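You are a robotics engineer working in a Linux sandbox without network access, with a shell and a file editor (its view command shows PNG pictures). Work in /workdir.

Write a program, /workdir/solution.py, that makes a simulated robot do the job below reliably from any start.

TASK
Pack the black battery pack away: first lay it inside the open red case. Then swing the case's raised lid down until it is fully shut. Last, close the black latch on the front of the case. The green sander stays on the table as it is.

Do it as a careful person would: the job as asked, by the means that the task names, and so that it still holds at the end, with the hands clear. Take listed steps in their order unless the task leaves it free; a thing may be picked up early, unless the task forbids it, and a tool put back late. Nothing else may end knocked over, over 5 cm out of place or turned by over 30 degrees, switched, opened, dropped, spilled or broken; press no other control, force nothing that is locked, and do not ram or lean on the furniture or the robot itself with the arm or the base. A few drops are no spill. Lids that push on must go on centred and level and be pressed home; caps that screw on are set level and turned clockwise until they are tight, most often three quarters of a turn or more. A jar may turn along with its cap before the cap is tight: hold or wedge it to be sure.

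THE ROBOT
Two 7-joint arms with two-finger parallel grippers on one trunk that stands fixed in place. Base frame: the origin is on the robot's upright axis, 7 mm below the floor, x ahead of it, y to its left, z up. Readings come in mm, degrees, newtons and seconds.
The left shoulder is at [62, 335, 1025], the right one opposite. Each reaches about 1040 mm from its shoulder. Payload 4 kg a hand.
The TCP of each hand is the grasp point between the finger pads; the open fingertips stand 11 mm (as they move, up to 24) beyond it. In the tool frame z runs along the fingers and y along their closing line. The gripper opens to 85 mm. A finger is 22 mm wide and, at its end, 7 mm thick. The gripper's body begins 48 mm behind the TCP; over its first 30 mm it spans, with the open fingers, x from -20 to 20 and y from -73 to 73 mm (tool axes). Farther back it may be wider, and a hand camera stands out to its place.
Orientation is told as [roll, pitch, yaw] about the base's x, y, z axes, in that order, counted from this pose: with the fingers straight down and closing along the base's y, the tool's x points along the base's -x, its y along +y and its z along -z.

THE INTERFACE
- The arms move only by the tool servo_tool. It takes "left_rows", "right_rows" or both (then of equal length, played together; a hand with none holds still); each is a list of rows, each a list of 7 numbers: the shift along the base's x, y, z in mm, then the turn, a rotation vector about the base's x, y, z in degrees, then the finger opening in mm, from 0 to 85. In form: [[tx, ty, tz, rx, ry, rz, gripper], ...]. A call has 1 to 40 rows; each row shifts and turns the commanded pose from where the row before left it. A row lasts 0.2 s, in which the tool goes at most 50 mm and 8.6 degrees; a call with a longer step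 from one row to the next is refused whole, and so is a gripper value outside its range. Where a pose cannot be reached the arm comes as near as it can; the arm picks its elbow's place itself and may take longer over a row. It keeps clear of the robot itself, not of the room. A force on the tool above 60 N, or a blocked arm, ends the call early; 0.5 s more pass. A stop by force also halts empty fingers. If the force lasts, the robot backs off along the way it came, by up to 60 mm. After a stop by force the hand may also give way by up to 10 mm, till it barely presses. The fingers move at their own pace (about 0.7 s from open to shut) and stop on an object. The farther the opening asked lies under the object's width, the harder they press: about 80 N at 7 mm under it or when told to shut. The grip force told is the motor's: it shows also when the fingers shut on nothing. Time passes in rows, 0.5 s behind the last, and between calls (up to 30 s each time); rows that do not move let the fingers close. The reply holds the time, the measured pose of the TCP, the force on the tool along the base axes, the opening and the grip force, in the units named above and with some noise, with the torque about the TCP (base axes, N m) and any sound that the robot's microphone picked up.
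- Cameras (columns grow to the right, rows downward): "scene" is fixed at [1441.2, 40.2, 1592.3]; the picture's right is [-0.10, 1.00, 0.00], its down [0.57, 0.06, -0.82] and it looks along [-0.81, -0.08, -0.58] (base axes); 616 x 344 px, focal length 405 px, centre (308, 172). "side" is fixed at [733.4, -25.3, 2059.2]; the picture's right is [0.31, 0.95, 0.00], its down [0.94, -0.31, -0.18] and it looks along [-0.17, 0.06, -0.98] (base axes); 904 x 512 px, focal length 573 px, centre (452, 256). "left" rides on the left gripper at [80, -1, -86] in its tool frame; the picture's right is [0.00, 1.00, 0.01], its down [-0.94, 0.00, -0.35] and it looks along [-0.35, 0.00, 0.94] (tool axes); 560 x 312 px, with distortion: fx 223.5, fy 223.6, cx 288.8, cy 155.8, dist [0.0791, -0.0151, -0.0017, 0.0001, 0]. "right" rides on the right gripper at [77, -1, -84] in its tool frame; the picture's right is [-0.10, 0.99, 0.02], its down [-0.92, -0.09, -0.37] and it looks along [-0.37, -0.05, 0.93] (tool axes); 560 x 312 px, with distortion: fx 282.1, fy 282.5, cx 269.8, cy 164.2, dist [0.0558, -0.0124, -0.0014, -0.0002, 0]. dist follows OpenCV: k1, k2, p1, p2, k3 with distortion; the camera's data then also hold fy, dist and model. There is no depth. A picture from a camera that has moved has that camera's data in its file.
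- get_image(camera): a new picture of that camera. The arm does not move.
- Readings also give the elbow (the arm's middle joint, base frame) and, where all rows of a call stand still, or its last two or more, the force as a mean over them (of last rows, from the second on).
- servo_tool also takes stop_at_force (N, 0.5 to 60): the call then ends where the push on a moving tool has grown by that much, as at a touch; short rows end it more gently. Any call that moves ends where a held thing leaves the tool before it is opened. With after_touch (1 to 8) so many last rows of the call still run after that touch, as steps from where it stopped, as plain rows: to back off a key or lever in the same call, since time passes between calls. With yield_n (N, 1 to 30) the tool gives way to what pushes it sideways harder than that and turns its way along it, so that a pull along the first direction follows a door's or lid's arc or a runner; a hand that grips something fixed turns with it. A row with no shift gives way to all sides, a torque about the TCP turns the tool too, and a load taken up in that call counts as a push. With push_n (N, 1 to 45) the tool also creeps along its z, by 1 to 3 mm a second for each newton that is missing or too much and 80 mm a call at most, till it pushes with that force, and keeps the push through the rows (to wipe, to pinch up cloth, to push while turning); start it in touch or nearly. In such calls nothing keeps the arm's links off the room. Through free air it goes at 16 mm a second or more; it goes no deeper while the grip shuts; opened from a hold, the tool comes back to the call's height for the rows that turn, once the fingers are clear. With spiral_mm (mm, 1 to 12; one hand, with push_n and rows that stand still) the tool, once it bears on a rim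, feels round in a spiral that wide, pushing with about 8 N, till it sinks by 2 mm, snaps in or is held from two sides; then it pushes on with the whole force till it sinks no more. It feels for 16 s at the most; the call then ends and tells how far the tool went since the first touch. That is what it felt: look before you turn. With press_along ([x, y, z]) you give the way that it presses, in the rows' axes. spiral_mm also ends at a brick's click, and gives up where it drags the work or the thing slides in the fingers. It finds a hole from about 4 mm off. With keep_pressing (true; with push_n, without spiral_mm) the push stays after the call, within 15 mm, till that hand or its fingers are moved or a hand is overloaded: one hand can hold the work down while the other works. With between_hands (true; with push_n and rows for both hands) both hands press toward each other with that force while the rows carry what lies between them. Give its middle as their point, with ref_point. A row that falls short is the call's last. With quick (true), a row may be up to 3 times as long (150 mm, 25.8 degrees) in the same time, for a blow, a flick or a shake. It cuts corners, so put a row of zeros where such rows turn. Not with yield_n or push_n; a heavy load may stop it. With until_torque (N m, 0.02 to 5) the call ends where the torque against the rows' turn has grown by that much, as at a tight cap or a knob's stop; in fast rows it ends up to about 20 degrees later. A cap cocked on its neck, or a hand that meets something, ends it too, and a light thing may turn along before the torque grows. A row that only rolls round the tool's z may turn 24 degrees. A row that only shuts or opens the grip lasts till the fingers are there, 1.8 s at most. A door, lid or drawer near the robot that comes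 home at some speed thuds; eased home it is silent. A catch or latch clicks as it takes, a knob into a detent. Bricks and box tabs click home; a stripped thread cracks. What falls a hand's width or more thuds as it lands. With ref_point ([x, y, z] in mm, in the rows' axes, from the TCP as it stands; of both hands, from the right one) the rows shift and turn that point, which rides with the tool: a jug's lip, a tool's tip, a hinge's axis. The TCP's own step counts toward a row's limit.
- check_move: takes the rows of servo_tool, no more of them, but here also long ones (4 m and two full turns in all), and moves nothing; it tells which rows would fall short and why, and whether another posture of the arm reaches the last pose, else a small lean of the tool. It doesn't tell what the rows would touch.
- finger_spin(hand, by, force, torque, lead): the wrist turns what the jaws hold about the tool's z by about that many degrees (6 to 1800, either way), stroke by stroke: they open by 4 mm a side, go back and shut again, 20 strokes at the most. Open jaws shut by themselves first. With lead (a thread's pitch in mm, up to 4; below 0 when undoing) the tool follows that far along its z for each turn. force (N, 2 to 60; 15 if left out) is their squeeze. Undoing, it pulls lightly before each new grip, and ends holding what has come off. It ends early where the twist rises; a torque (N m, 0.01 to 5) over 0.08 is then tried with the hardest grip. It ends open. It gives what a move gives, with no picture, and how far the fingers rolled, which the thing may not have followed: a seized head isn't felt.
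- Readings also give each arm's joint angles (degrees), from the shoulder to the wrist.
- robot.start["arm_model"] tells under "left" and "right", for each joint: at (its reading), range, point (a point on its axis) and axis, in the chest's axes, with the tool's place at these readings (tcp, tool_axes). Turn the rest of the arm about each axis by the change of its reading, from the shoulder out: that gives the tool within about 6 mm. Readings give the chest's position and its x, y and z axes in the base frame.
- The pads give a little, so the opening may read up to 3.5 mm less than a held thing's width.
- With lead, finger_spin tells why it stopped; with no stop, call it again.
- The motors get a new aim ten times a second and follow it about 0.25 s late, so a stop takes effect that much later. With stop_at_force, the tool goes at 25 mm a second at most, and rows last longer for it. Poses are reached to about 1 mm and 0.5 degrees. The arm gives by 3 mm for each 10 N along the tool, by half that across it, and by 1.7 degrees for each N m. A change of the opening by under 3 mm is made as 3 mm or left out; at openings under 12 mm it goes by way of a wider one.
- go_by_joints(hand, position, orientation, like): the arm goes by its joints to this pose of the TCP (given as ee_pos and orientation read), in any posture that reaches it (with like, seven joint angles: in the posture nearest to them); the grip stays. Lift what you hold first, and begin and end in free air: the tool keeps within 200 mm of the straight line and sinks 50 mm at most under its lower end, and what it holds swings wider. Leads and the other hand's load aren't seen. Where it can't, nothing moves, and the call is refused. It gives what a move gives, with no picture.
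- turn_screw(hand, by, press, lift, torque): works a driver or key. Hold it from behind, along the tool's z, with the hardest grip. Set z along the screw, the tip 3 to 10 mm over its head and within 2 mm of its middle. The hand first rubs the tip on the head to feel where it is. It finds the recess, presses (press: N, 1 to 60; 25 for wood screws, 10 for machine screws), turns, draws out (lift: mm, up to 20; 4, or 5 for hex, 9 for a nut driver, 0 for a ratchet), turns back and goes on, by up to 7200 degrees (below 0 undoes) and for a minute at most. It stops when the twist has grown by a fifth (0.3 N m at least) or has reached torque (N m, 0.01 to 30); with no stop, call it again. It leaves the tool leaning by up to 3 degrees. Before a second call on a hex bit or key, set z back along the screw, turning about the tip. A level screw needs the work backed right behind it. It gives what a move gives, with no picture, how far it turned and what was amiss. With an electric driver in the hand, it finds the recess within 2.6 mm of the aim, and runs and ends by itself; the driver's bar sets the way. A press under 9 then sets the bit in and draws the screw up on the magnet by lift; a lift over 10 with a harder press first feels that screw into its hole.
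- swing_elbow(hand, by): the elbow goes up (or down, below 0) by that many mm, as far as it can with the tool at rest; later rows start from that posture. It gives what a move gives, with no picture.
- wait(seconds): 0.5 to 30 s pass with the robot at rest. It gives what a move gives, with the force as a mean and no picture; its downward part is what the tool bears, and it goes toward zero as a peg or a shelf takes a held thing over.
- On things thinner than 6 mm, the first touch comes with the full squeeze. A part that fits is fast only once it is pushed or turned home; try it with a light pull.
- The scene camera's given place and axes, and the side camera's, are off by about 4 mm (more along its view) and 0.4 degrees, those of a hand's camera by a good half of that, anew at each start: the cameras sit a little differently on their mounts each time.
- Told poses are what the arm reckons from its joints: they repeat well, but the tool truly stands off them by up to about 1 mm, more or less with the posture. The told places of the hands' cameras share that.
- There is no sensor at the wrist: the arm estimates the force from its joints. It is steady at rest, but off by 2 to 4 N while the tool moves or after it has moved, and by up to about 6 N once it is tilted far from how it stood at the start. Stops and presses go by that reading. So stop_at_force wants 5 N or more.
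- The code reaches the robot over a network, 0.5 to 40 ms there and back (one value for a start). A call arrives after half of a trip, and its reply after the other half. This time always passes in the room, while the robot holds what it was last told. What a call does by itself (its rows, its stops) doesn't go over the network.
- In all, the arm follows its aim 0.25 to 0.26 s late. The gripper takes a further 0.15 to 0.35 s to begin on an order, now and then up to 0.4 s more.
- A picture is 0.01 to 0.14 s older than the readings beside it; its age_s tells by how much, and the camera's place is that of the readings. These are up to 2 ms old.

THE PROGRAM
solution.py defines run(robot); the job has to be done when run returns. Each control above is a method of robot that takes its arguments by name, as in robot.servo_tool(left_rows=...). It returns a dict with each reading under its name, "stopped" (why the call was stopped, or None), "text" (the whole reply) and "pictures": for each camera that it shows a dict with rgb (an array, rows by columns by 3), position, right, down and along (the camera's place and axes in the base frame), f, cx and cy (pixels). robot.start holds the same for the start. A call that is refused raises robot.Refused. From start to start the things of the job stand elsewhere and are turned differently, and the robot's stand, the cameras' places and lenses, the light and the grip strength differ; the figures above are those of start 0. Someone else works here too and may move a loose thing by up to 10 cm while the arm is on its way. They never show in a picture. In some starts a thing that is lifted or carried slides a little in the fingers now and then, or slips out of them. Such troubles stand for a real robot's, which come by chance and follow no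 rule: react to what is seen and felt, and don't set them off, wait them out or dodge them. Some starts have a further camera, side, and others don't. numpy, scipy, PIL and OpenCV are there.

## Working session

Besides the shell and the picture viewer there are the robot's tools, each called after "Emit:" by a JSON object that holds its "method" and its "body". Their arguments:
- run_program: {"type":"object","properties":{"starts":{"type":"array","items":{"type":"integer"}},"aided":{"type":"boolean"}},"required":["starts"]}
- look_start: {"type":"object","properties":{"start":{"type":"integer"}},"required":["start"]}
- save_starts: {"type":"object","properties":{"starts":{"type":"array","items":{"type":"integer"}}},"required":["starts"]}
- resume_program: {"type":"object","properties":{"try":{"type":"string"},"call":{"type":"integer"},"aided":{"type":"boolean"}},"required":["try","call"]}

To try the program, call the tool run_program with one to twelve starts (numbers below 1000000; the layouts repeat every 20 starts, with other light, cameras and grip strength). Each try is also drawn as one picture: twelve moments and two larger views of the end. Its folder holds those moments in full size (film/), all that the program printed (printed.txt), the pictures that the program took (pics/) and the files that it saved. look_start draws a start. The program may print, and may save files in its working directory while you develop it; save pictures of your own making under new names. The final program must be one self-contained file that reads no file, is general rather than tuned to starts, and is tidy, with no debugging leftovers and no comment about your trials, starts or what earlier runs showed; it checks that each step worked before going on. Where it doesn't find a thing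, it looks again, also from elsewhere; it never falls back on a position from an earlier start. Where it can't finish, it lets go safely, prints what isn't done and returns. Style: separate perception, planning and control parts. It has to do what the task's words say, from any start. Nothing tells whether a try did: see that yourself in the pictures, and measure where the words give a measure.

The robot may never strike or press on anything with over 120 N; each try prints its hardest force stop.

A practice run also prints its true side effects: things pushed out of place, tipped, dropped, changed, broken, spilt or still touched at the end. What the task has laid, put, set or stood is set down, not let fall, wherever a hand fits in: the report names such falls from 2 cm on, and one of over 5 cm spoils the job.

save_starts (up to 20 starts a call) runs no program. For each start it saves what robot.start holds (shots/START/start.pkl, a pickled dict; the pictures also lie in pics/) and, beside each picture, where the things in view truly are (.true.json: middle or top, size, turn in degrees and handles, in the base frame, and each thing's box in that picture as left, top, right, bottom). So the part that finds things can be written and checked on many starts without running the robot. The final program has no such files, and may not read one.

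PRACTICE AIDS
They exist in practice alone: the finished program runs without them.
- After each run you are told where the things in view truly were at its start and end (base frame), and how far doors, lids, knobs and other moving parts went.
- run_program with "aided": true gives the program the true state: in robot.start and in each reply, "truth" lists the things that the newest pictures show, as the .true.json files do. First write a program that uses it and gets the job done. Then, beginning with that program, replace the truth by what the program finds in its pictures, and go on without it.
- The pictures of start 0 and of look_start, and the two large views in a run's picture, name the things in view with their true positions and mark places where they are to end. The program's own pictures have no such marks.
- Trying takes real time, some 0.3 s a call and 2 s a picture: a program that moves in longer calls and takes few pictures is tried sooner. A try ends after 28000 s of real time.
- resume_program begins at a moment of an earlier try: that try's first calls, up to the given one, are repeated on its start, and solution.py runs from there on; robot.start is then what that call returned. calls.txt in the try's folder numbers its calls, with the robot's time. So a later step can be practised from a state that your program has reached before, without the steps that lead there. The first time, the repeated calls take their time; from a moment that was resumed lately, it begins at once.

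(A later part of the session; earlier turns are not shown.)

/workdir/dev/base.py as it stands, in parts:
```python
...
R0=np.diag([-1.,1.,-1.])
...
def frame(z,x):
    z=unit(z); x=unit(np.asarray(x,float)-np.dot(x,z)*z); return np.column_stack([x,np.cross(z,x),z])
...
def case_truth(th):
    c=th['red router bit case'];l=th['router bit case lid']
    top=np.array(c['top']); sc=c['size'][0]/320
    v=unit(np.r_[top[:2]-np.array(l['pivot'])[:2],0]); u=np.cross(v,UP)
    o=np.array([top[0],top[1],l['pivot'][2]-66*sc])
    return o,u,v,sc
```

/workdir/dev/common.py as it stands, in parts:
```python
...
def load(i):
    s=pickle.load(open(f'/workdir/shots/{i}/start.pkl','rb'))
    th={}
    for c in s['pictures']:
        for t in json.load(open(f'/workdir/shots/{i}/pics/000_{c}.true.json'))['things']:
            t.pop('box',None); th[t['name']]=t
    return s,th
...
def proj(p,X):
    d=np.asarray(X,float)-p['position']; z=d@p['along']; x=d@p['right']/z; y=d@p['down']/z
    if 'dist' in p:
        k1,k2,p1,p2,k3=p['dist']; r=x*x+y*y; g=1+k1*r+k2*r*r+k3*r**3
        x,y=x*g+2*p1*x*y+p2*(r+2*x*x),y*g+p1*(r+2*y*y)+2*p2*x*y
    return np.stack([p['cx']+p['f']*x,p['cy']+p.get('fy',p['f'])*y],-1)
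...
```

View /workdir/dev/m.png

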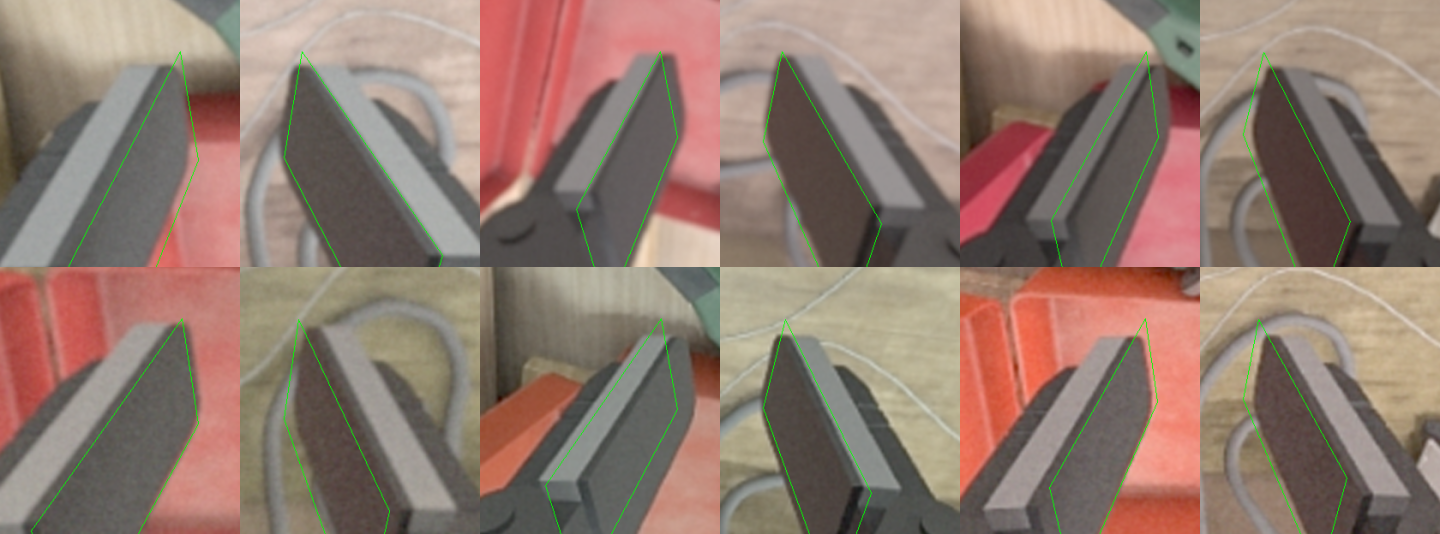

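```bash
mkdir -p /workdir/src && cd /workdir/src && cat > 1_geometry.py <<'E'
"""Lay the battery pack in the red case, swing the lid shut and close the latch.

Lengths are in mm, angles in degrees and forces in newtons, all in the base frame.
The file has four parts: geometry, perception, planning and control.
"""
from dataclasses import dataclass, replace
from functools import cached_property
from itertools import product
from typing import NamedTuple

import cv2
import numpy as np
from scipy import ndimage, optimize
from scipy.spatial.transform import Rotation
from scipy.special import expit

# ======================================================================================
# Geometry: the hand, the case and the pack
# ======================================================================================

UP = np.array([0.0, 0.0, 1.0])
FINGERS_DOWN = np.diag([-1.0, 1.0, -1.0])
WIDE_OPEN = 85.0
PAD_HALF_WIDTH = 11.0
PAD_THICKNESS = 7.0


class Pose(NamedTuple):
    """Place of a TCP, and the tool's axes as columns."""
    point: np.ndarray
    axes: np.ndarray

    def shifted(self, by):
        return Pose(self.point + by, self.axes)

    def to_base(self, points):
        return self.point + np.asarray(points, float) @ self.axes.T


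def unit(vector):
    return np.asarray(vector, float) / np.linalg.norm(vector)


def blend(first, second, angle):
    """The direction `angle` degrees from `first` toward the perpendicular `second`."""
    return first * np.cos(np.radians(angle)) + second * np.sin(np.radians(angle))


def heading(azimuth):
    return blend(np.array([1.0, 0, 0]), np.array([0, 1.0, 0]), azimuth)


def azimuth_of(vector):
    return float(np.degrees(np.arctan2(vector[1], vector[0])))


def wrapped(angle, period=360.0):
    return (angle + period / 2) % period - period / 2


def level_axes(yaw):
    """Level axes turned by `yaw`, as rows."""
    return np.array([heading(yaw), heading(yaw + 90), UP])


def fingertip_reach(gap):
    """How far the fingertips stand beyond the TCP at this opening."""
    return float(np.interp(gap, [0, 30, 56, 72, 85], [24, 23, 20, 16, 11]))


def rounded_block(length, width, radius, levels):
    """Vertices of a block with round corners; `levels` lists (height, inset) pairs."""
    angles = np.radians([90 * corner + step for corner in range(4) for step in (0, 30, 60, 90)])
    rays = np.column_stack([np.cos(angles), np.sin(angles)])
    signs = np.repeat([[1, 1], [-1, 1], [-1, -1], [1, -1]], 4, axis=0)
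    centres = signs * [length / 2 - radius, width / 2 - radius]
    return np.vstack([np.column_stack([centres + rays * (radius - inset), np.full(16, height)])
                      for height, inset in levels])


@dataclass(frozen=True)
class Case:
    """The case. Its own axes run along the hinge, toward the front and up, from the table."""
    x: float
    y: float
    table: float
    yaw: float
    scale: float = 1.0
    length_ratio: float = 1.0
    height_ratio: float = 1.0
    lid_angle: float = 100.0

    @cached_property
    def axes(self):
        return level_axes(self.yaw)

    @property
    def along(self):
        return self.axes[0]

    @property
    def front(self):
        return self.axes[1]

    @property
    def origin(self):
        return np.array([self.x, self.y, self.table])

    @property
    def length(self):
        return 360 * self.scale * self.length_ratio

    @property
    def width(self):
        return 280 * self.scale

    @property
    def rim(self):
        return 66 * self.scale * self.height_ratio

    @property
    def lid_depth(self):
        return 44 * self.scale * self.height_ratio

    @property
    def wall(self):
        return 6 * self.scale

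    def at(self, along, front, up):
        return self.origin + np.array([along, front, up]) @ self.axes

    def local(self, points):
        return (points - self.origin) @ self.axes.T

    @property
    def hinge(self):
        return self.at(0, -self.width / 2, self.rim)

    def lid_axes(self, angle):
        """Rows: along the hinge, from the hinge to the lid's free edge, out of the lid's top."""
        return np.array([self.along, blend(self.front, UP, angle), blend(UP, -self.front, angle)])

    def encloses(self, points, margin=0.0):
        """Whether points lie within the case's outline, seen from above."""
        half = np.array([self.length, self.width]) / 2 + margin
        return np.all(np.abs(self.local(points)[..., :2]) < half, axis=-1)

    def solids(self):
        radius, depth = 20 * self.scale, self.lid_depth
        tray = rounded_block(self.length, self.width, radius, [(0, 4), (5, 0), (self.rim - 1, 0)])
        lid = rounded_block(self.length, self.width, radius,
                            [(1, 0), (depth - 7, 0), (depth - 2, 2), (depth, 7)])
        return [self.origin + tray @ self.axes,
                self.hinge + (lid + [0, self.width / 2, 0]) @ self.lid_axes(self.lid_angle)]


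@dataclass(frozen=True)
class Latch:
    """The latch: a plate with a window, hinged on the case's front; upright when closed."""
    case: Case
    offset: float
    angle: float

    @property
    def length(self):
        return 44 * self.case.scale

    @property
    def pivot(self):
        case = self.case
        return case.at(self.offset, case.width / 2 + 7 * case.scale, case.rim - 22 * case.scale)

    def on_plate(self, points):
        """Base-frame places of (across, outward) points given in the nominal size."""
        axes = np.array([self.case.along, blend(UP, self.case.front, self.angle)])
        return self.pivot + self.case.scale * points @ axes


PACK_SIZE = np.array([100.0, 56.0, 48.0])


@dataclass(frozen=True)
class Pack:
    """The battery pack, as a block that rests at the height `foot`."""
    x: float
    y: float
    foot: float
    yaw: float
    length: float
    width: float
    height: float

    @property
    def centre(self):
        return np.array([self.x, self.y, self.foot + self.height / 2])

    @property
    def top(self):
        return self.foot + self.height

    def solids(self):
        block = rounded_block(self.length, self.width, 4,
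                              [(1, 1), (self.height - 4, 0), (self.height - 1, 1), (self.height, 3.5)])
        return [[self.x, self.y, self.foot] + block @ level_axes(self.yaw)]

    def agrees_with(self, other, distance, turn):
        return (np.hypot(self.x - other.x, self.y - other.y) < distance
                and abs(wrapped(self.yaw - other.yaw, 180)) < turn)


E
cat > 2_perception.py <<'E'
# ======================================================================================
# Perception
# ======================================================================================

class View:
    """One picture with its camera. A hand's camera also knows its tool's pose and opening."""

    def __init__(self, picture, tool=None, gap=None, mount_error=(0, 0, 0), wood_tint=None):
        self.rgb = cv2.GaussianBlur(np.asarray(picture["rgb"], np.float32), (0, 0), 0.7)
        self.size = np.array(self.rgb.shape[1::-1])
        self.axes = np.array([picture["right"], picture["down"], picture["along"]], float)
        self.position = np.array(picture["position"], float) + np.asarray(mount_error) @ self.axes
        self.focal = np.array([picture["f"], picture.get("fy", picture["f"])], float)
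        self.centre = np.array([picture["cx"], picture["cy"]], float) - 0.5
        self.distortion = np.array(picture.get("dist", np.zeros(5)), float)
        self.tool, self.gap = tool, gap
        self.wood_tint = self._bright_tint() if wood_tint is None else wood_tint

    def to_camera(self, points):
        return (np.asarray(points, float) - self.position) @ self.axes.T

    def to_pixels(self, camera_points):
        x, y = np.moveaxis(camera_points[..., :2] / np.maximum(camera_points[..., 2:], 10), -1, 0)
        k1, k2, p1, p2, k3 = self.distortion
        r2 = np.minimum(x * x + y * y, 3.0)
        radial = 1 + r2 * (k1 + r2 * (k2 + r2 * k3))
        bent = np.stack([x * radial + 2 * p1 * x * y + p2 * (r2 + 2 * x * x),
                         y * radial + 2 * p2 * x * y + p1 * (r2 + 2 * y * y)], axis=-1)
        return self.centre + self.focal * bent

    def project(self, points):
        return self.to_pixels(self.to_camera(points))

    def ray(self, pixel):
        return unit(np.append((pixel - self.centre) / self.focal, 1) @ self.axes)

    def rim_of(self, solid):
        """The vertices on a convex solid's silhouette, in order round it."""
        seen = self.to_camera(solid)
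        flat = seen[:, :2] / np.maximum(seen[:, 2:], 10)
        return solid[cv2.convexHull(flat.astype(np.float32), returnPoints=False)[:, 0]]

    def paint(self, solids, shrink=1):
        """Mask of the pixels that convex solids cover."""
        mask = np.zeros(self.size[::-1] // shrink, np.uint8)
        for solid in solids:
            pixels = np.clip((self.project(self.rim_of(solid)) + 0.5) / shrink - 0.5, -2e4, 2e4)
            cv2.fillPoly(mask, [np.round(pixels * 8).astype(np.int32)], 1, shift=3)
        return mask

    @cached_property
    def clear(self):
        """1 where the camera's own gripper does not cover the picture."""
        covered = np.zeros(self.size[::-1], np.uint8)
        if self.tool is not None:
            inner, tip = self.gap / 2 - 2, fingertip_reach(self.gap)
            parts = [((-13, 13), (inner, inner + 16), (tip - 42, tip + 2)),
                     ((-20, 20), (inner - 3, inner + 40), (-60, tip - 38))]
            covered = self.paint([self.tool.to_base(np.array(list(product(*part))) * [1, side, 1])
                                  for part in parts for side in (-1, 1)])
        return 1 - covered.astype(np.float32)

    @cached_property
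    def tint(self):
        """Per pixel: how warm and how green its colour is, whatever the brightness."""
        red, green, blue = np.moveaxis(np.log(cv2.GaussianBlur(self.rgb, (0, 0), 0.8) + 8), -1, 0)
        return np.stack([red - blue, green - (red + blue) / 2], axis=-1)

    def _bright_tint(self):
        green = self.rgb[..., 1]
        bright = self.tint[green > np.median(green)]
        return np.median(bright[bright[:, 0] >= np.percentile(bright[:, 0], 30)], axis=0)

    @cached_property
    def redness(self):
        """About 0 on the surroundings and 1 on the purest red in the picture."""
        red, green, blue = np.moveaxis(self.rgb, -1, 0)
        raw = (red - green) / (red + green + 20) - 0.3 * np.maximum(green - blue, 0) / (green + blue + 20)
        plain = raw[raw < 0.15]
        low = np.median(plain) if plain.size else 0.05
        return (raw - low) / max(np.percentile(raw, 99) - low, 0.28)

    @cached_property
    def darkness(self):
        """0 on the bright wood and red, about 1 on black plastic."""
        level = np.log(self.rgb[..., 0] + 8)
        return np.percentile(level, 75) - level

    @cached_property
    def green(self):
        """Likelihood of the sander's dark green."""
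        return expit((self.tint[..., 1] - self.wood_tint[1] - 0.09) / 0.02) * expit((self.darkness - 0.3) / 0.08)

    @cached_property
    def black(self):
        """Likelihood of black plastic: dark, and neither warm like shaded wood nor green."""
        cool = expit((self.wood_tint[0] - 0.19 - self.tint[..., 0]) / 0.04)
        return cool * expit((self.darkness - 0.35) / 0.08) * (1 - self.green)


def sample(image, pixels):
    """Image values at sub-pixel places; 0 outside the picture."""
    return ndimage.map_coordinates(image, [pixels[..., 1], pixels[..., 0]], order=1, cval=0.0)


def normals_of(tangents):
    normals = np.stack([tangents[..., 1], -tangents[..., 0]], axis=-1)
    return normals / np.maximum(np.linalg.norm(normals, axis=-1, keepdims=True), 1e-9)


def measure_mount_error(views):
    """Offset of a hand's camera from its told place, from where it sees the finger pads."""
    steps = np.arange(-7, 7.1, 0.5)
    shifts = np.array(list(product(steps, steps, steps[::2])))
    score = np.zeros(len(shifts))
    for view, side in product(views, (-1, 1)):
        y, tip = view.gap / 2, fingertip_reach(view.gap)
        # Each edge: its two ends, and the direction in which the picture gets brighter.
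        edges = np.array([[(11, y + 1.3, tip - 34), (11, y + 1.3, tip - 4), (0, 1, 0)],
                          [(11, y + 7.6, tip - 34), (11, y + 7.6, tip - 16), (0, -1, 0)],
                          [(-11, y, tip - 24), (-11, y, tip - 2), (0, -1, 0)],
                          [(-9, y, tip), (8, y, tip), (0, -1, 0)],
                          [(10.5, y + 1, tip - 0.5), (10.5, y + 7, tip - 0.5), (1, 0, 1)]]) * [1, side, 1]
        for first, last, brighter in edges:
            line = view.tool.to_base(np.linspace(first, last, 8))
            pixels = view.project(line)
            normal = normals_of(pixels[-1] - pixels[0])
            normal *= np.sign(normal @ (view.project(view.tool.to_base(first + brighter)) - pixels[0]))
            moved = view.to_pixels(view.to_camera(line) - shifts[:, None])
            step = sample(view.darkness, moved - normal) - sample(view.darkness, moved + normal)
            score += (np.tanh(step / 0.3) * np.all(moved < view.size - 3, axis=-1)).mean(axis=1)
    return shifts[np.argmax(score / len(views) - 0.01 * (shifts ** 2).sum(axis=1))]


class EdgeMatches(NamedTuple):
    """Points on a model's silhouette, each between two vertices, and the edges seen near them."""
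    first: np.ndarray
    second: np.ndarray
    share: np.ndarray
    normals: np.ndarray
    found: np.ndarray
    sought: int

    def misfit(self, view, vertices):
        points = vertices[self.first] + self.share[:, None] * (vertices[self.second] - vertices[self.first])
        return ((view.project(points) - self.found) * self.normals).sum(axis=1)


def silhouette_points(view, solids, spacing=5):
    """Evenly spread points on the solids' joint silhouette: vertex pairs and shares."""
    rows, start = [], 0
    for solid in solids:
        seen = view.to_camera(solid)
        flat = (seen[:, :2] / np.maximum(seen[:, 2:], 10)).astype(np.float32)
        ring = cv2.convexHull(flat, returnPoints=False)[:, 0]
        others = view.paint([other for other in solids if other is not solid])
        others = cv2.dilate(others, np.ones((9, 9), np.uint8)).astype(np.float32)
        for a, b in zip(ring, np.roll(ring, -1)):
            count = int(min(round(np.linalg.norm(flat[a] - flat[b]) * view.focal[0] / spacing), 150))
            if count and min(seen[a, 2], seen[b, 2]) > 20:
                shares = (np.arange(count) + 0.5) / count
                free = sample(others, view.project(solid[a] + shares[:, None] * (solid[b] - solid[a]))) < 0.5
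                rows += [(start + a, start + b, share) for share in shares[free]]
        start += len(solid)
    rows = np.array(rows).reshape(-1, 3)
    return rows[:, 0].astype(int), rows[:, 1].astype(int), rows[:, 2]


def match_edges(view, solids, image, usable, reach):
    """Look across the silhouette, `reach` pixels either way, for the steepest fall in `image`."""
    first, second, share = silhouette_points(view, solids)
    vertices = np.vstack(solids)
    spans = vertices[second] - vertices[first]
    points = vertices[first] + share[:, None] * spans
    pixels = view.project(points)
    normals = normals_of(view.project(points + 1e-3 * spans) - pixels)
    offsets = np.arange(-reach, reach + 0.1, 0.25)
    lines = pixels[:, None] + offsets[:, None] * normals[:, None]
    across = 1.2 * normals[:, None]
    fall = sample(image, lines - across) - sample(image, lines + across)
    fall *= (sample(usable, lines - 2 * across) > 0.9) & (sample(usable, lines + 2 * across) > 0.9)
    best = np.argmax(fall * (1 - 0.3 * (offsets / reach) ** 2), axis=1)
    each = np.arange(len(best))
    in_view = sample(usable, pixels) > 0.9
    good = in_view & (fall[each, best] > 0.08) & (np.abs(offsets[best]) < reach)
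    return EdgeMatches(first[good], second[good], share[good], normals[good],
                       lines[each, best][good], int(in_view.sum()))


def fit_outline(model, expected, spreads, views, images, reaches):
    """Adjust the fields named in `spreads` until the model's silhouette lies on picture edges.

    Each field is drawn toward its value in `expected`, within its spread. `images` gives, for a
    view, a map that falls at the outline and a mask of usable pixels. Each picture may shift as
    a whole by its camera's uncertainty. Returns the model and the share of its outline found.
    """
    names = list(spreads)
    maps = [images(view) for view in views]
    slack = np.repeat([1.0 if view.tool is not None else 4.0 for view in views], 2)
    sigma = np.concatenate([list(spreads.values()), slack])
    mean = np.concatenate([[getattr(expected, name) for name in names], 0 * slack])
    state = np.concatenate([[getattr(model, name) for name in names], 0 * slack])

    def build(values):
        return replace(model, **dict(zip(names, map(float, values))))

    def misfit(values):
        vertices = np.vstack(build(values).solids())
        shifts = values[len(names):].reshape(-1, 2)
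        return np.concatenate([match.misfit(view, vertices) + match.normals @ shift
                               for match, view, shift in zip(matches, views, shifts)])

    for reach in reaches:
        solids = build(state).solids()
        matches = [match_edges(view, solids, *pair, reach if view.tool is not None else max(reach, 9))
                   for view, pair in zip(views, maps)]
        for tolerance in np.geomspace(max(reach / 2, 1.0), max(reach / 6, 0.8), 4):
            error = misfit(state)
            slopes = np.column_stack([(misfit(state + 1e-3 * step) - error) / 1e-3 for step in np.diag(sigma)])
            weights = 0.3 / (1 + (error / tolerance) ** 2)
            state = state - sigma * np.linalg.solve(
                slopes.T @ (weights[:, None] * slopes) + np.eye(len(state)),
                slopes.T @ (weights * error) + (state - mean) / sigma)
    return build(state), np.sum(np.abs(misfit(state)) < 1.5) / max(sum(m.sought for m in matches), 15)


# ---- The case ----

CASE_UNKNOWN = dict(x=50, y=50, table=50, yaw=15, scale=0.1, length_ratio=0.03, height_ratio=0.03, lid_angle=15)
CASE_KNOWN = dict(x=50, y=50, table=1.5, yaw=15, scale=0.003, lid_angle=10)
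SHRINK = 4


def red_region(view):
    """Mask of the large red thing in the picture."""
    labels, count = ndimage.label(ndimage.binary_opening(view.redness > 0.36, iterations=2))
    cores = np.bincount(labels[view.redness > 0.7], minlength=count + 1)
    cores[0] = 0
    return ndimage.binary_fill_holes((cores > max(0.1 * cores.max(), 150))[labels])


def red_overlap(views):
    """A function that scores a case by its overlap with the red regions, and their middle rays."""
    targets, rays = [], []
    for view in views:
        region = red_region(view)
        if region.any():
            size = tuple(int(n) for n in view.size // SHRINK)
            red, clear = (cv2.resize(np.float32(mask), size, interpolation=cv2.INTER_AREA)
                          for mask in (region, view.clear))
            targets.append((view, red * clear, (1 - red) * clear))
            rays.append((view.position, view.ray(np.array(ndimage.center_of_mass(region))[::-1])))

    def overlap(case):
        solids, total = case.solids(), 0.0
        for view, red, other in targets:
            drawn = view.paint(solids, SHRINK)
            total += (drawn * red).sum() / (red.sum() + 0.7 * (drawn * other).sum() + 1)
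        return total / max(len(targets), 1)

    return overlap, rays


def climb(score, model, steps, evaluations):
    """Maximise a score over the model's fields named in `steps`."""
    def build(moves):
        return replace(model, **{name: getattr(model, name) + step * float(move)
                                 for (name, step), move in zip(steps.items(), moves)})

    simplex = np.vstack([np.zeros(len(steps)), np.eye(len(steps))])
    result = optimize.minimize(lambda moves: -score(build(moves)), simplex[0], method="Nelder-Mead",
                               options=dict(initial_simplex=simplex, maxfev=evaluations, xatol=0.03, fatol=1e-3))
    return build(result.x)


def case_edges(view):
    return np.minimum(view.redness, 0.6), view.clear * (view.darkness < 0.9)


def find_case(views):
    """Find the open case with no earlier knowledge; None if the pictures don't show it."""
    overlap, rays = red_overlap(views)
    if len(rays) < 2:
        return None
    across = [np.eye(3) - np.outer(ray, ray) for _, ray in rays]
    middle = np.linalg.lstsq(sum(across), sum(a @ place for a, (place, _) in zip(across, rays)), rcond=None)[0]
    guesses = [climb(overlap, Case(*(middle + 80 * heading(yaw + 90) - 90 * UP), yaw),
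                     dict(x=50, y=50, table=50, yaw=20), 90) for yaw in range(-180, 180, 60)]
    case = max(guesses, key=overlap)
    for _ in range(2):
        case = climb(overlap, case, dict(x=20, y=20, table=20, yaw=6, scale=0.05, lid_angle=8), 300)
    case, support = fit_outline(case, case, CASE_UNKNOWN, views, case_edges, (10, 6, 4))
    return replace(case, yaw=wrapped(case.yaw)) if support > 0.4 and overlap(case) > 0.55 else None


def track_case(case, views):
    """Find the case again, of known size, in new pictures; None if they don't show it."""
    overlap, _ = red_overlap(views)
    moved = climb(overlap, case, dict(x=40, y=40, yaw=10, lid_angle=10), 200)
    fits = [fit_outline(start, start, CASE_KNOWN, views, case_edges, (14, 8, 4, 3)) for start in (case, moved)]
    case, support = max(fits, key=lambda fit: fit[1])
    return case if support > 0.4 and overlap(case) > 0.5 else None


def refine_case(case, views):
    """Measure the case's size and height anew from pictures that all show it in one place."""
    usual = replace(case, length_ratio=1.0, height_ratio=1.0)
    return fit_outline(case, usual, CASE_UNKNOWN, views, case_edges, (6, 4, 3))[0]


# ---- The latch ----

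def find_latch(case, views):
    """Find where the latch sits along the case's front and how far it stands open."""
    plate = np.array([(a, r) for a in np.linspace(-17, 17, 9) for r in np.linspace(1, 41, 11)
                      if abs(a) > 15 or not 18 < r < 38])
    beside = np.array([(a, r) for a in (-26, -23, 23, 26) for r in np.linspace(1, 41, 9)]
                      + [(a, r) for a in np.linspace(-17, 17, 7) for r in (48, 51)])
    maps = [np.float32(expit((view.darkness - 0.5) / 0.12) * expit((0.4 - view.redness) / 0.06)) for view in views]

    def contrast(latch):
        return np.mean([sample(dark, view.project(latch.on_plate(plate))).mean()
                        - sample(dark, view.project(latch.on_plate(beside))).mean()
                        for view, dark in zip(views, maps)])

    limit = case.length / 2 - 30
    latch = max((Latch(case, offset, angle) for offset in np.arange(-limit, limit, 5)
                 for angle in range(0, 111, 10)), key=contrast)
    latch = climb(contrast, latch, dict(offset=3, angle=5), 60)
    return latch if contrast(latch) > 0.45 else None


# ---- The battery pack ----

PACK_SPREADS = dict(x=20, y=20, foot=2, yaw=15, length=4, width=5, height=3)
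CELL = 4.0
SEARCH_X = np.arange(160, 1150, CELL)
SEARCH_Y = np.arange(-600, 600, CELL)


def pack_kernels(length, width, yaw):
    """Averaging kernels for the inside of the pack's top and for a band around it."""
    steps = np.arange(-22, 23) * CELL
    grid = np.stack(np.meshgrid(steps, steps, indexing="ij"), axis=-1)
    beyond = (np.abs(grid @ level_axes(yaw)[:2, :2].T) - [length / 2, width / 2]).max(axis=-1)
    return [np.float32(mask / mask.sum()) for mask in (beyond < -2, (beyond > 3) & (beyond < 15))]


def spot_pack(case, views, near=None):
    """The best pack-sized black rectangle at the height of the pack's top, and its score."""
    length, width, height = PACK_SIZE * case.scale
    grid = np.stack(np.meshgrid(SEARCH_X, SEARCH_Y, [case.table + height], indexing="ij"), axis=-1)[:, :, 0]
    layers = []
    for view in views:
        pixels = view.project(grid)
        seen = sample(view.clear, pixels) * (view.to_camera(grid)[..., 2] > 30)
        black, green = (np.float32(sample(image, pixels) * seen) for image in (view.black, view.green))
        lettered = cv2.morphologyEx(black, cv2.MORPH_CLOSE, np.ones((4, 4), np.uint8))
        layers.append((np.float32(seen), lettered - green, black + green, 1.0 if view.tool is not None else 0.4))
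    allowed = True if near is None else np.linalg.norm(grid[..., :2] - near[:2], axis=-1) < 170
    best, best_score = None, 0.0
    for yaw in range(0, 180, 10):
        inside, around = pack_kernels(length, width, yaw)
        total, weight = 0.0, 0.25
        for seen, top, clutter, trust in layers:
            seen_inside, seen_around = (cv2.filter2D(seen, -1, kernel) for kernel in (inside, around))
            contrast = (cv2.filter2D(top, -1, inside) / np.maximum(seen_inside, 0.3)
                        - cv2.filter2D(clutter, -1, around) / np.maximum(seen_around, 0.3))
            share = trust * seen_inside * seen_around
            total, weight = total + share * contrast, weight + share
        score = total / weight * allowed
        index = np.unravel_index(np.argmax(score), score.shape)
        if score[index] > best_score:
            foot = case.table + case.wall * case.encloses(grid[index])
            best, best_score = Pack(*grid[index][:2], foot, yaw, length, width, height), score[index]
    return best, best_score


def pack_edges(view):
    return np.minimum(view.darkness, 1.2) * 0.6 + view.black * 0.4, view.clear


def measure_pack(pack, views, reaches=(14, 8, 4, 3)):
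    """Fit the pack to close pictures; returns it and the share of its outline found."""
    return fit_outline(pack, pack, PACK_SPREADS, views, pack_edges, reaches)


E
cd /workdir/dev && cat > lib.py <<'E'
from common import *
import types,time
def build(parts):
    m=types.ModuleType('sol'); sys.modules['sol']=m
    exec(compile(''.join(open(f).read() for f in sorted(glob.glob('/workdir/src/*.py'))[:parts]),'sol','exec'),m.__dict__); return m
S=build(3)
np.set_printoptions(precision=1,suppress=True,linewidth=200)
def mkview(c,p,r,mount=(0,0,0),tint=None):
    if c in('left','right'):
        return S.View(p,S.Pose(np.array(r[c+'_ee_pos']),Rot.from_euler('xyz',r[c+'_orientation'],degrees=True).as_matrix()@R0),r[c+'_finger_gap'],mount,tint)
    return S.View(p)
def cerr(c,th):
    if c is None: return np.full(8,np.nan)
    o,u,v,sc=case_truth(th)
    return np.array([*(c.origin-o),c.yaw-S.azimuth_of(u),100*(c.scale/sc-1),100*(c.length_ratio-1),100*(c.height_ratio-1),c.lid_angle-th['router bit case lid']['now']])
def perr(p,th):
    b=th['battery pack']
    if p is None: return np.full(6,np.nan)
    return np.array([p.x-b['centre'][0],p.y-b['centre'][1],p.top-b['foot_top_z'][1],S.wrapped(p.yaw-b['yaw'],180),p.length-b['size'][0],p.width-b['size'][1]])
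E
cat > t_start.py <<'E'
from lib import *
E=[]
for i in map(int,sys.argv[2:]):
    s,th=load(i); t=time.time()
    V=[];M=[]
    for c,p in s['pictures'].items():
        if c=='side' and sys.argv[1]=='noside': continue
        v=mkview(c,p,s)
        if v.tool is not None: m=S.measure_mount_error([v]); v=mkview(c,p,s,m); M+=list(m)
        V.append(v)
    c=S.find_case(V); pk,sc=S.spot_pack(c,V) if c else (None,0)
    e=np.r_[cerr(c,th),perr(pk,th)[[0,1,3]],10*sc,M]; E.append(e)
    print(i,e[:8],e[8:12],e[12:],round(time.time()-t,1))
print('mean',np.nanmean(E,0));print('sd',np.nanstd(E,0))
E
python3 t_start.py noside $(seq 0 19)
```

```text
0 [-3.3  1.7 -1.4 -0.4  0.1 -0.6  0.2 -0.1] [-2.  7.  1.  6.] [-3.  -2.5  1.   2.  -1.   6. ] 1.7
1 [-4.9 -0.   5.8  0.3 -0.7  0.1  0.5 -0.1] [ 4.   8.  -1.   6.1] [-0.5 -0.5 -2.   1.   0.   1. ] 1.7
2 [-6.4  2.5  3.1  0.3  0.1 -0.4  0.1 -0.2] [ -3.   15.  -13.    4.6] [ 0.  -0.5 -5.  -2.5 -2.5  5. ] 1.6
3 [ 4.2 -0.6 -6.8  0.3  1.8 -1.2 -0.4 -0.4] [0.  2.  5.  6.1] [-0.5 -3.   3.  -1.5  0.  -6. ] 1.6
4 [-3.7  0.5  1.6  0.1 -0.1 -0.6 -0.5  0.3] [-4.   4.  -3.   5.1] [-1.5  0.5 -5.   2.   0.5 -3. ] 1.7
5 [ 3.6 -0.3 -6.5  0.1  1.3 -0.1 -0.4 -0.4] [-2.   4.  -1.   7.3] [-0.5  1.5  0.   0.5 -0.5  4. ] 1.7
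6 [ 2.5  1.7 -4.1 -0.2  0.6  0.7 -0.4  0.1] [-1.   5.  -6.   6.6] [-2.5 -1.   0.  -0.5 -0.5 -4. ] 1.7
7 [ 4.1  0.5 -6.8 -0.   0.9  0.  -0.6 -0.3] [-2.   6.  -4.   5.5] [-1.5 -1.   1.  -1.  -0.5  0. ] 1.7
8 [ 4.2  2.8 -6.3  0.2  1.  -0.  -0.6  0.3] [ 3.   7.  -2.   6.1] [-0.5 -1.  -5.   1.5 -1.   3. ] 1.7
9 [ 0.1  0.2 -6.  -0.1  1.1 -0.3 -0.  -0.7] [-4.   5.  -2.   7.1] [-4.5 -3.5  0.   1.  -0.5  2. ] 1.8
10 [ 2.4  2.1 -8.1  0.3  0.9  0.1  0.7 -0.6] [1.  5.  1.  6.9] [-2.  -1.   1.   0.5  2.  -1. ] 1.8
11 [ 5.8  1.5 -9.7 -0.6  1.8 -0.1 -0.2 -0.2] [3.  2.  4.  6.3] [ 0.   0.   4.  -1.   1.5  1. ] 1.7
12 [ 2.  -0.2 -5.2  0.3  1.2  0.1 -0.2 -0.2] [2.  4.  0.  6.7] [ 0.5 -3.5 -2.   1.  -0.5 -3. ] 1.8
13 [-0.9  2.2 -1.4  0.2  0.5 -0.6 -0.8  0. ] [-2.   7.  -2.   6.6] [ 0.5 -0.5  3.  -4.5 -1.   4. ] 1.7
14 [-2.  -1.6  0.5 -0.   0.2  0.3 -0.3 -0. ] [-3.   8.  -2.   4.4] [ 1.  -1.5  0.  -1.  -3.5  0. ] 1.6
15 [ 3.7 -4.1 -6.8 -0.   1.9 -0.2 -1.  -0.8] [ 3.   0.  -3.   6.7] [ 1.   0.5 -2.  -1.5 -0.5 -1. ] 1.7
16 [ 2.5  0.7 -8.  -0.   1.7 -1.3 -0.7 -0.3] [-214.   563.   -83.     4.1] [ 1.  -2.5  3.   0.   0.   1. ] 1.7
17 [-3.3 -0.4 -2.9 -0.2  0.6 -0.5 -0.3 -0.1] [-6.   3.   1.   6.9] [1.5 1.  1.  1.  0.5 5. ] 1.7
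18 [-1.3  2.3  0.1  0.3  0.1  0.3 -0.3 -0.1] [-2.  5. -2.  6.] [-2.5 -2.   1.   1.  -1.   4. ] 1.6
19 [ 0.4  2.1 -9.4  0.3  1.4 -1.4 -0.2 -0.6] [ 1.   3.  -3.   6.4] [ 0.  -2.  -1.  -3.5 -2.   5. ] 1.6
mean [  0.5   0.7  -3.9   0.1   0.8  -0.3  -0.3  -0.2 -11.4  33.1  -5.8   6.1  -0.7  -1.1  -0.2  -0.3  -0.5   1.1]
sd [  3.4   1.6   4.3   0.2   0.7   0.5   0.4   0.3  46.6 121.6  18.1   0.9   1.5   1.4   2.6   1.7   1.2   3.3]
```

```bash
cd /workdir && ls -la . src dev && cat src/1_geometry.py
```

```text
.:
total 40
drwxr-xr-x  8 agent agent 4096 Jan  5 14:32 .
drwxr-xr-x 22 root  root  4096 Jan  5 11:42 ..
drwxr-xr-x  2 agent agent 4096 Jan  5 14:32 dev
drwxr-xr-x  2 agent agent 4096 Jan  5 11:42 pics
drwxr-xr-x 21 agent agent 4096 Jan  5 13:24 runs
drwxr-xr-x 22 agent agent 4096 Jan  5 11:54 shots
-rw-r--r--  1 agent agent 8192 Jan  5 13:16 solution.py
drwxr-xr-x  2 agent agent 4096 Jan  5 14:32 src
drwxr-xr-x  3 agent agent 4096 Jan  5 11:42 start0

dev:
total 17820
drwxr-xr-x 2 agent agent    4096 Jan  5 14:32 .
drwxr-xr-x 8 agent agent    4096 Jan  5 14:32 ..
-rw-r--r-- 1 agent agent    2496 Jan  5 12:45 base.py
-rw-r--r-- 1 agent agent    2388 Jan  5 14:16 common.py
-rw-r--r-- 1 agent agent    1817 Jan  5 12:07 exp1.py
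-rw-r--r-- 1 agent agent    2928 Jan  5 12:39 exp2.py
-rw-r--r-- 1 agent agent    1467 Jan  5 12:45 exp3.py
-rw-r--r-- 1 agent agent    5579 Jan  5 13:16 exp4.py
-rw-r--r-- 1 agent agent     776 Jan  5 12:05 geo.py
-rw-r--r-- 1 agent agent    1064 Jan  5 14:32 lib.py
-rw-r--r-- 1 agent agent  958655 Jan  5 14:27 m.png
-rw-r--r-- 1 agent agent     813 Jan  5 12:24 meas.py
-rw-r--r-- 1 agent agent     236 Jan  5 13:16 mk.sh
-rw-r--r-- 1 agent agent     460 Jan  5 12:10 mont.py
-rw-r--r-- 1 agent agent    1001 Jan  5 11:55 ov.py
-rw-r--r-- 1 agent agent 4079066 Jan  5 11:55 ov_left.png
-rw-r--r-- 1 agent agent 4198328 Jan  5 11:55 ov_right.png
-rw-r--r-- 1 agent agent 4402086 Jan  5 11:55 ov_scene.png
-rw-r--r-- 1 agent agent 4534912 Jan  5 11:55 ov_side.png
-rw-r--r-- 1 agent agent     575 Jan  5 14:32 t_start.py

src:
total 36
drwxr-xr-x 2 agent agent  4096 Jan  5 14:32 .
drwxr-xr-x 8 agent agent  4096 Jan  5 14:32 ..
-rw-r--r-- 1 agent agent  6432 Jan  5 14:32 1_geometry.py
-rw-r--r-- 1 agent agent 19372 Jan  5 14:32 2_perception.py
"""Lay the battery pack in the red case, swing the lid shut and close the latch.

Lengths are in mm, angles in degrees and forces in newtons, all in the base frame.
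The file has four parts: geometry, perception, planning and control.
"""
from dataclasses import dataclass, replace
from functools import cached_property
from itertools import product
from typing import NamedTuple

import cv2
import numpy as np
from scipy import ndimage, optimize
from scipy.spatial.transform import Rotation
from scipy.special import expit

# ======================================================================================
# Geometry: the hand, the case and the pack
# ======================================================================================

UP = np.array([0.0, 0.0, 1.0])
FINGERS_DOWN = np.diag([-1.0, 1.0, -1.0])
WIDE_OPEN = 85.0
PAD_HALF_WIDTH = 11.0
PAD_THICKNESS = 7.0


class Pose(NamedTuple):
    """Place of a TCP, and the tool's axes as columns."""
    point: np.ndarray
    axes: np.ndarray

    def shifted(self, by):
        return Pose(self.point + by, self.axes)

    def to_base(self, points):
        return self.point + np.asarray(points, float) @ self.axes.T


def unit(vector):
    return np.asarray(vector, float) / np.linalg.norm(vector)


def blend(first, second, angle):
    """The direction `angle` degrees from `first` toward the perpendicular `second`."""
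    return first * np.cos(np.radians(angle)) + second * np.sin(np.radians(angle))


def heading(azimuth):
    return blend(np.array([1.0, 0, 0]), np.array([0, 1.0, 0]), azimuth)


def azimuth_of(vector):
    return float(np.degrees(np.arctan2(vector[1], vector[0])))


def wrapped(angle, period=360.0):
    return (angle + period / 2) % period - period / 2


def level_axes(yaw):
    """Level axes turned by `yaw`, as rows."""
    return np.array([heading(yaw), heading(yaw + 90), UP])


def fingertip_reach(gap):
    """How far the fingertips stand beyond the TCP at this opening."""
    return float(np.interp(gap, [0, 30, 56, 72, 85], [24, 23, 20, 16, 11]))


def rounded_block(length, width, radius, levels):
    """Vertices of a block with round corners; `levels` lists (height, inset) pairs."""
    angles = np.radians([90 * corner + step for corner in range(4) for step in (0, 30, 60, 90)])
    rays = np.column_stack([np.cos(angles), np.sin(angles)])
    signs = np.repeat([[1, 1], [-1, 1], [-1, -1], [1, -1]], 4, axis=0)
    centres = signs * [length / 2 - radius, width / 2 - radius]
    return np.vstack([np.column_stack([centres + rays * (radius - inset), np.full(16, height)])
                      for height, inset in levels])


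@dataclass(frozen=True)
class Case:
    """The case. Its own axes run along the hinge, toward the front and up, from the table."""
    x: float
    y: float
    table: float
    yaw: float
    scale: float = 1.0
    length_ratio: float = 1.0
    height_ratio: float = 1.0
    lid_angle: float = 100.0

    @cached_property
    def axes(self):
        return level_axes(self.yaw)

    @property
    def along(self):
        return self.axes[0]

    @property
    def front(self):
        return self.axes[1]

    @property
    def origin(self):
        return np.array([self.x, self.y, self.table])

    @property
    def length(self):
        return 360 * self.scale * self.length_ratio

    @property
    def width(self):
        return 280 * self.scale

    @property
    def rim(self):
        return 66 * self.scale * self.height_ratio

    @property
    def lid_depth(self):
        return 44 * self.scale * self.height_ratio

    @property
    def wall(self):
        return 6 * self.scale

    def at(self, along, front, up):
        return self.origin + np.array([along, front, up]) @ self.axes

    def local(self, points):
        return (points - self.origin) @ self.axes.T

    @property
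    def hinge(self):
        return self.at(0, -self.width / 2, self.rim)

    def lid_axes(self, angle):
        """Rows: along the hinge, from the hinge to the lid's free edge, out of the lid's top."""
        return np.array([self.along, blend(self.front, UP, angle), blend(UP, -self.front, angle)])

    def encloses(self, points, margin=0.0):
        """Whether points lie within the case's outline, seen from above."""
        half = np.array([self.length, self.width]) / 2 + margin
        return np.all(np.abs(self.local(points)[..., :2]) < half, axis=-1)

    def solids(self):
        radius, depth = 20 * self.scale, self.lid_depth
        tray = rounded_block(self.length, self.width, radius, [(0, 4), (5, 0), (self.rim - 1, 0)])
        lid = rounded_block(self.length, self.width, radius,
                            [(1, 0), (depth - 7, 0), (depth - 2, 2), (depth, 7)])
        return [self.origin + tray @ self.axes,
                self.hinge + (lid + [0, self.width / 2, 0]) @ self.lid_axes(self.lid_angle)]


@dataclass(frozen=True)
class Latch:
    """The latch: a plate with a window, hinged on the case's front; upright when closed."""
    case: Case
    offset: float
    angle: float

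    @property
    def length(self):
        return 44 * self.case.scale

    @property
    def pivot(self):
        case = self.case
        return case.at(self.offset, case.width / 2 + 7 * case.scale, case.rim - 22 * case.scale)

    def on_plate(self, points):
        """Base-frame places of (across, outward) points given in the nominal size."""
        axes = np.array([self.case.along, blend(UP, self.case.front, self.angle)])
        return self.pivot + self.case.scale * points @ axes


PACK_SIZE = np.array([100.0, 56.0, 48.0])


@dataclass(frozen=True)
class Pack:
    """The battery pack, as a block that rests at the height `foot`."""
    x: float
    y: float
    foot: float
    yaw: float
    length: float
    width: float
    height: float

    @property
    def centre(self):
        return np.array([self.x, self.y, self.foot + self.height / 2])

    @property
    def top(self):
        return self.foot + self.height

    def solids(self):
        block = rounded_block(self.length, self.width, 4,
                              [(1, 1), (self.height - 4, 0), (self.height - 1, 1), (self.height, 3.5)])
        return [[self.x, self.y, self.foot] + block @ level_axes(self.yaw)]

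    def agrees_with(self, other, distance, turn):
        return (np.hypot(self.x - other.x, self.y - other.y) < distance
                and abs(wrapped(self.yaw - other.yaw, 180)) < turn)
```

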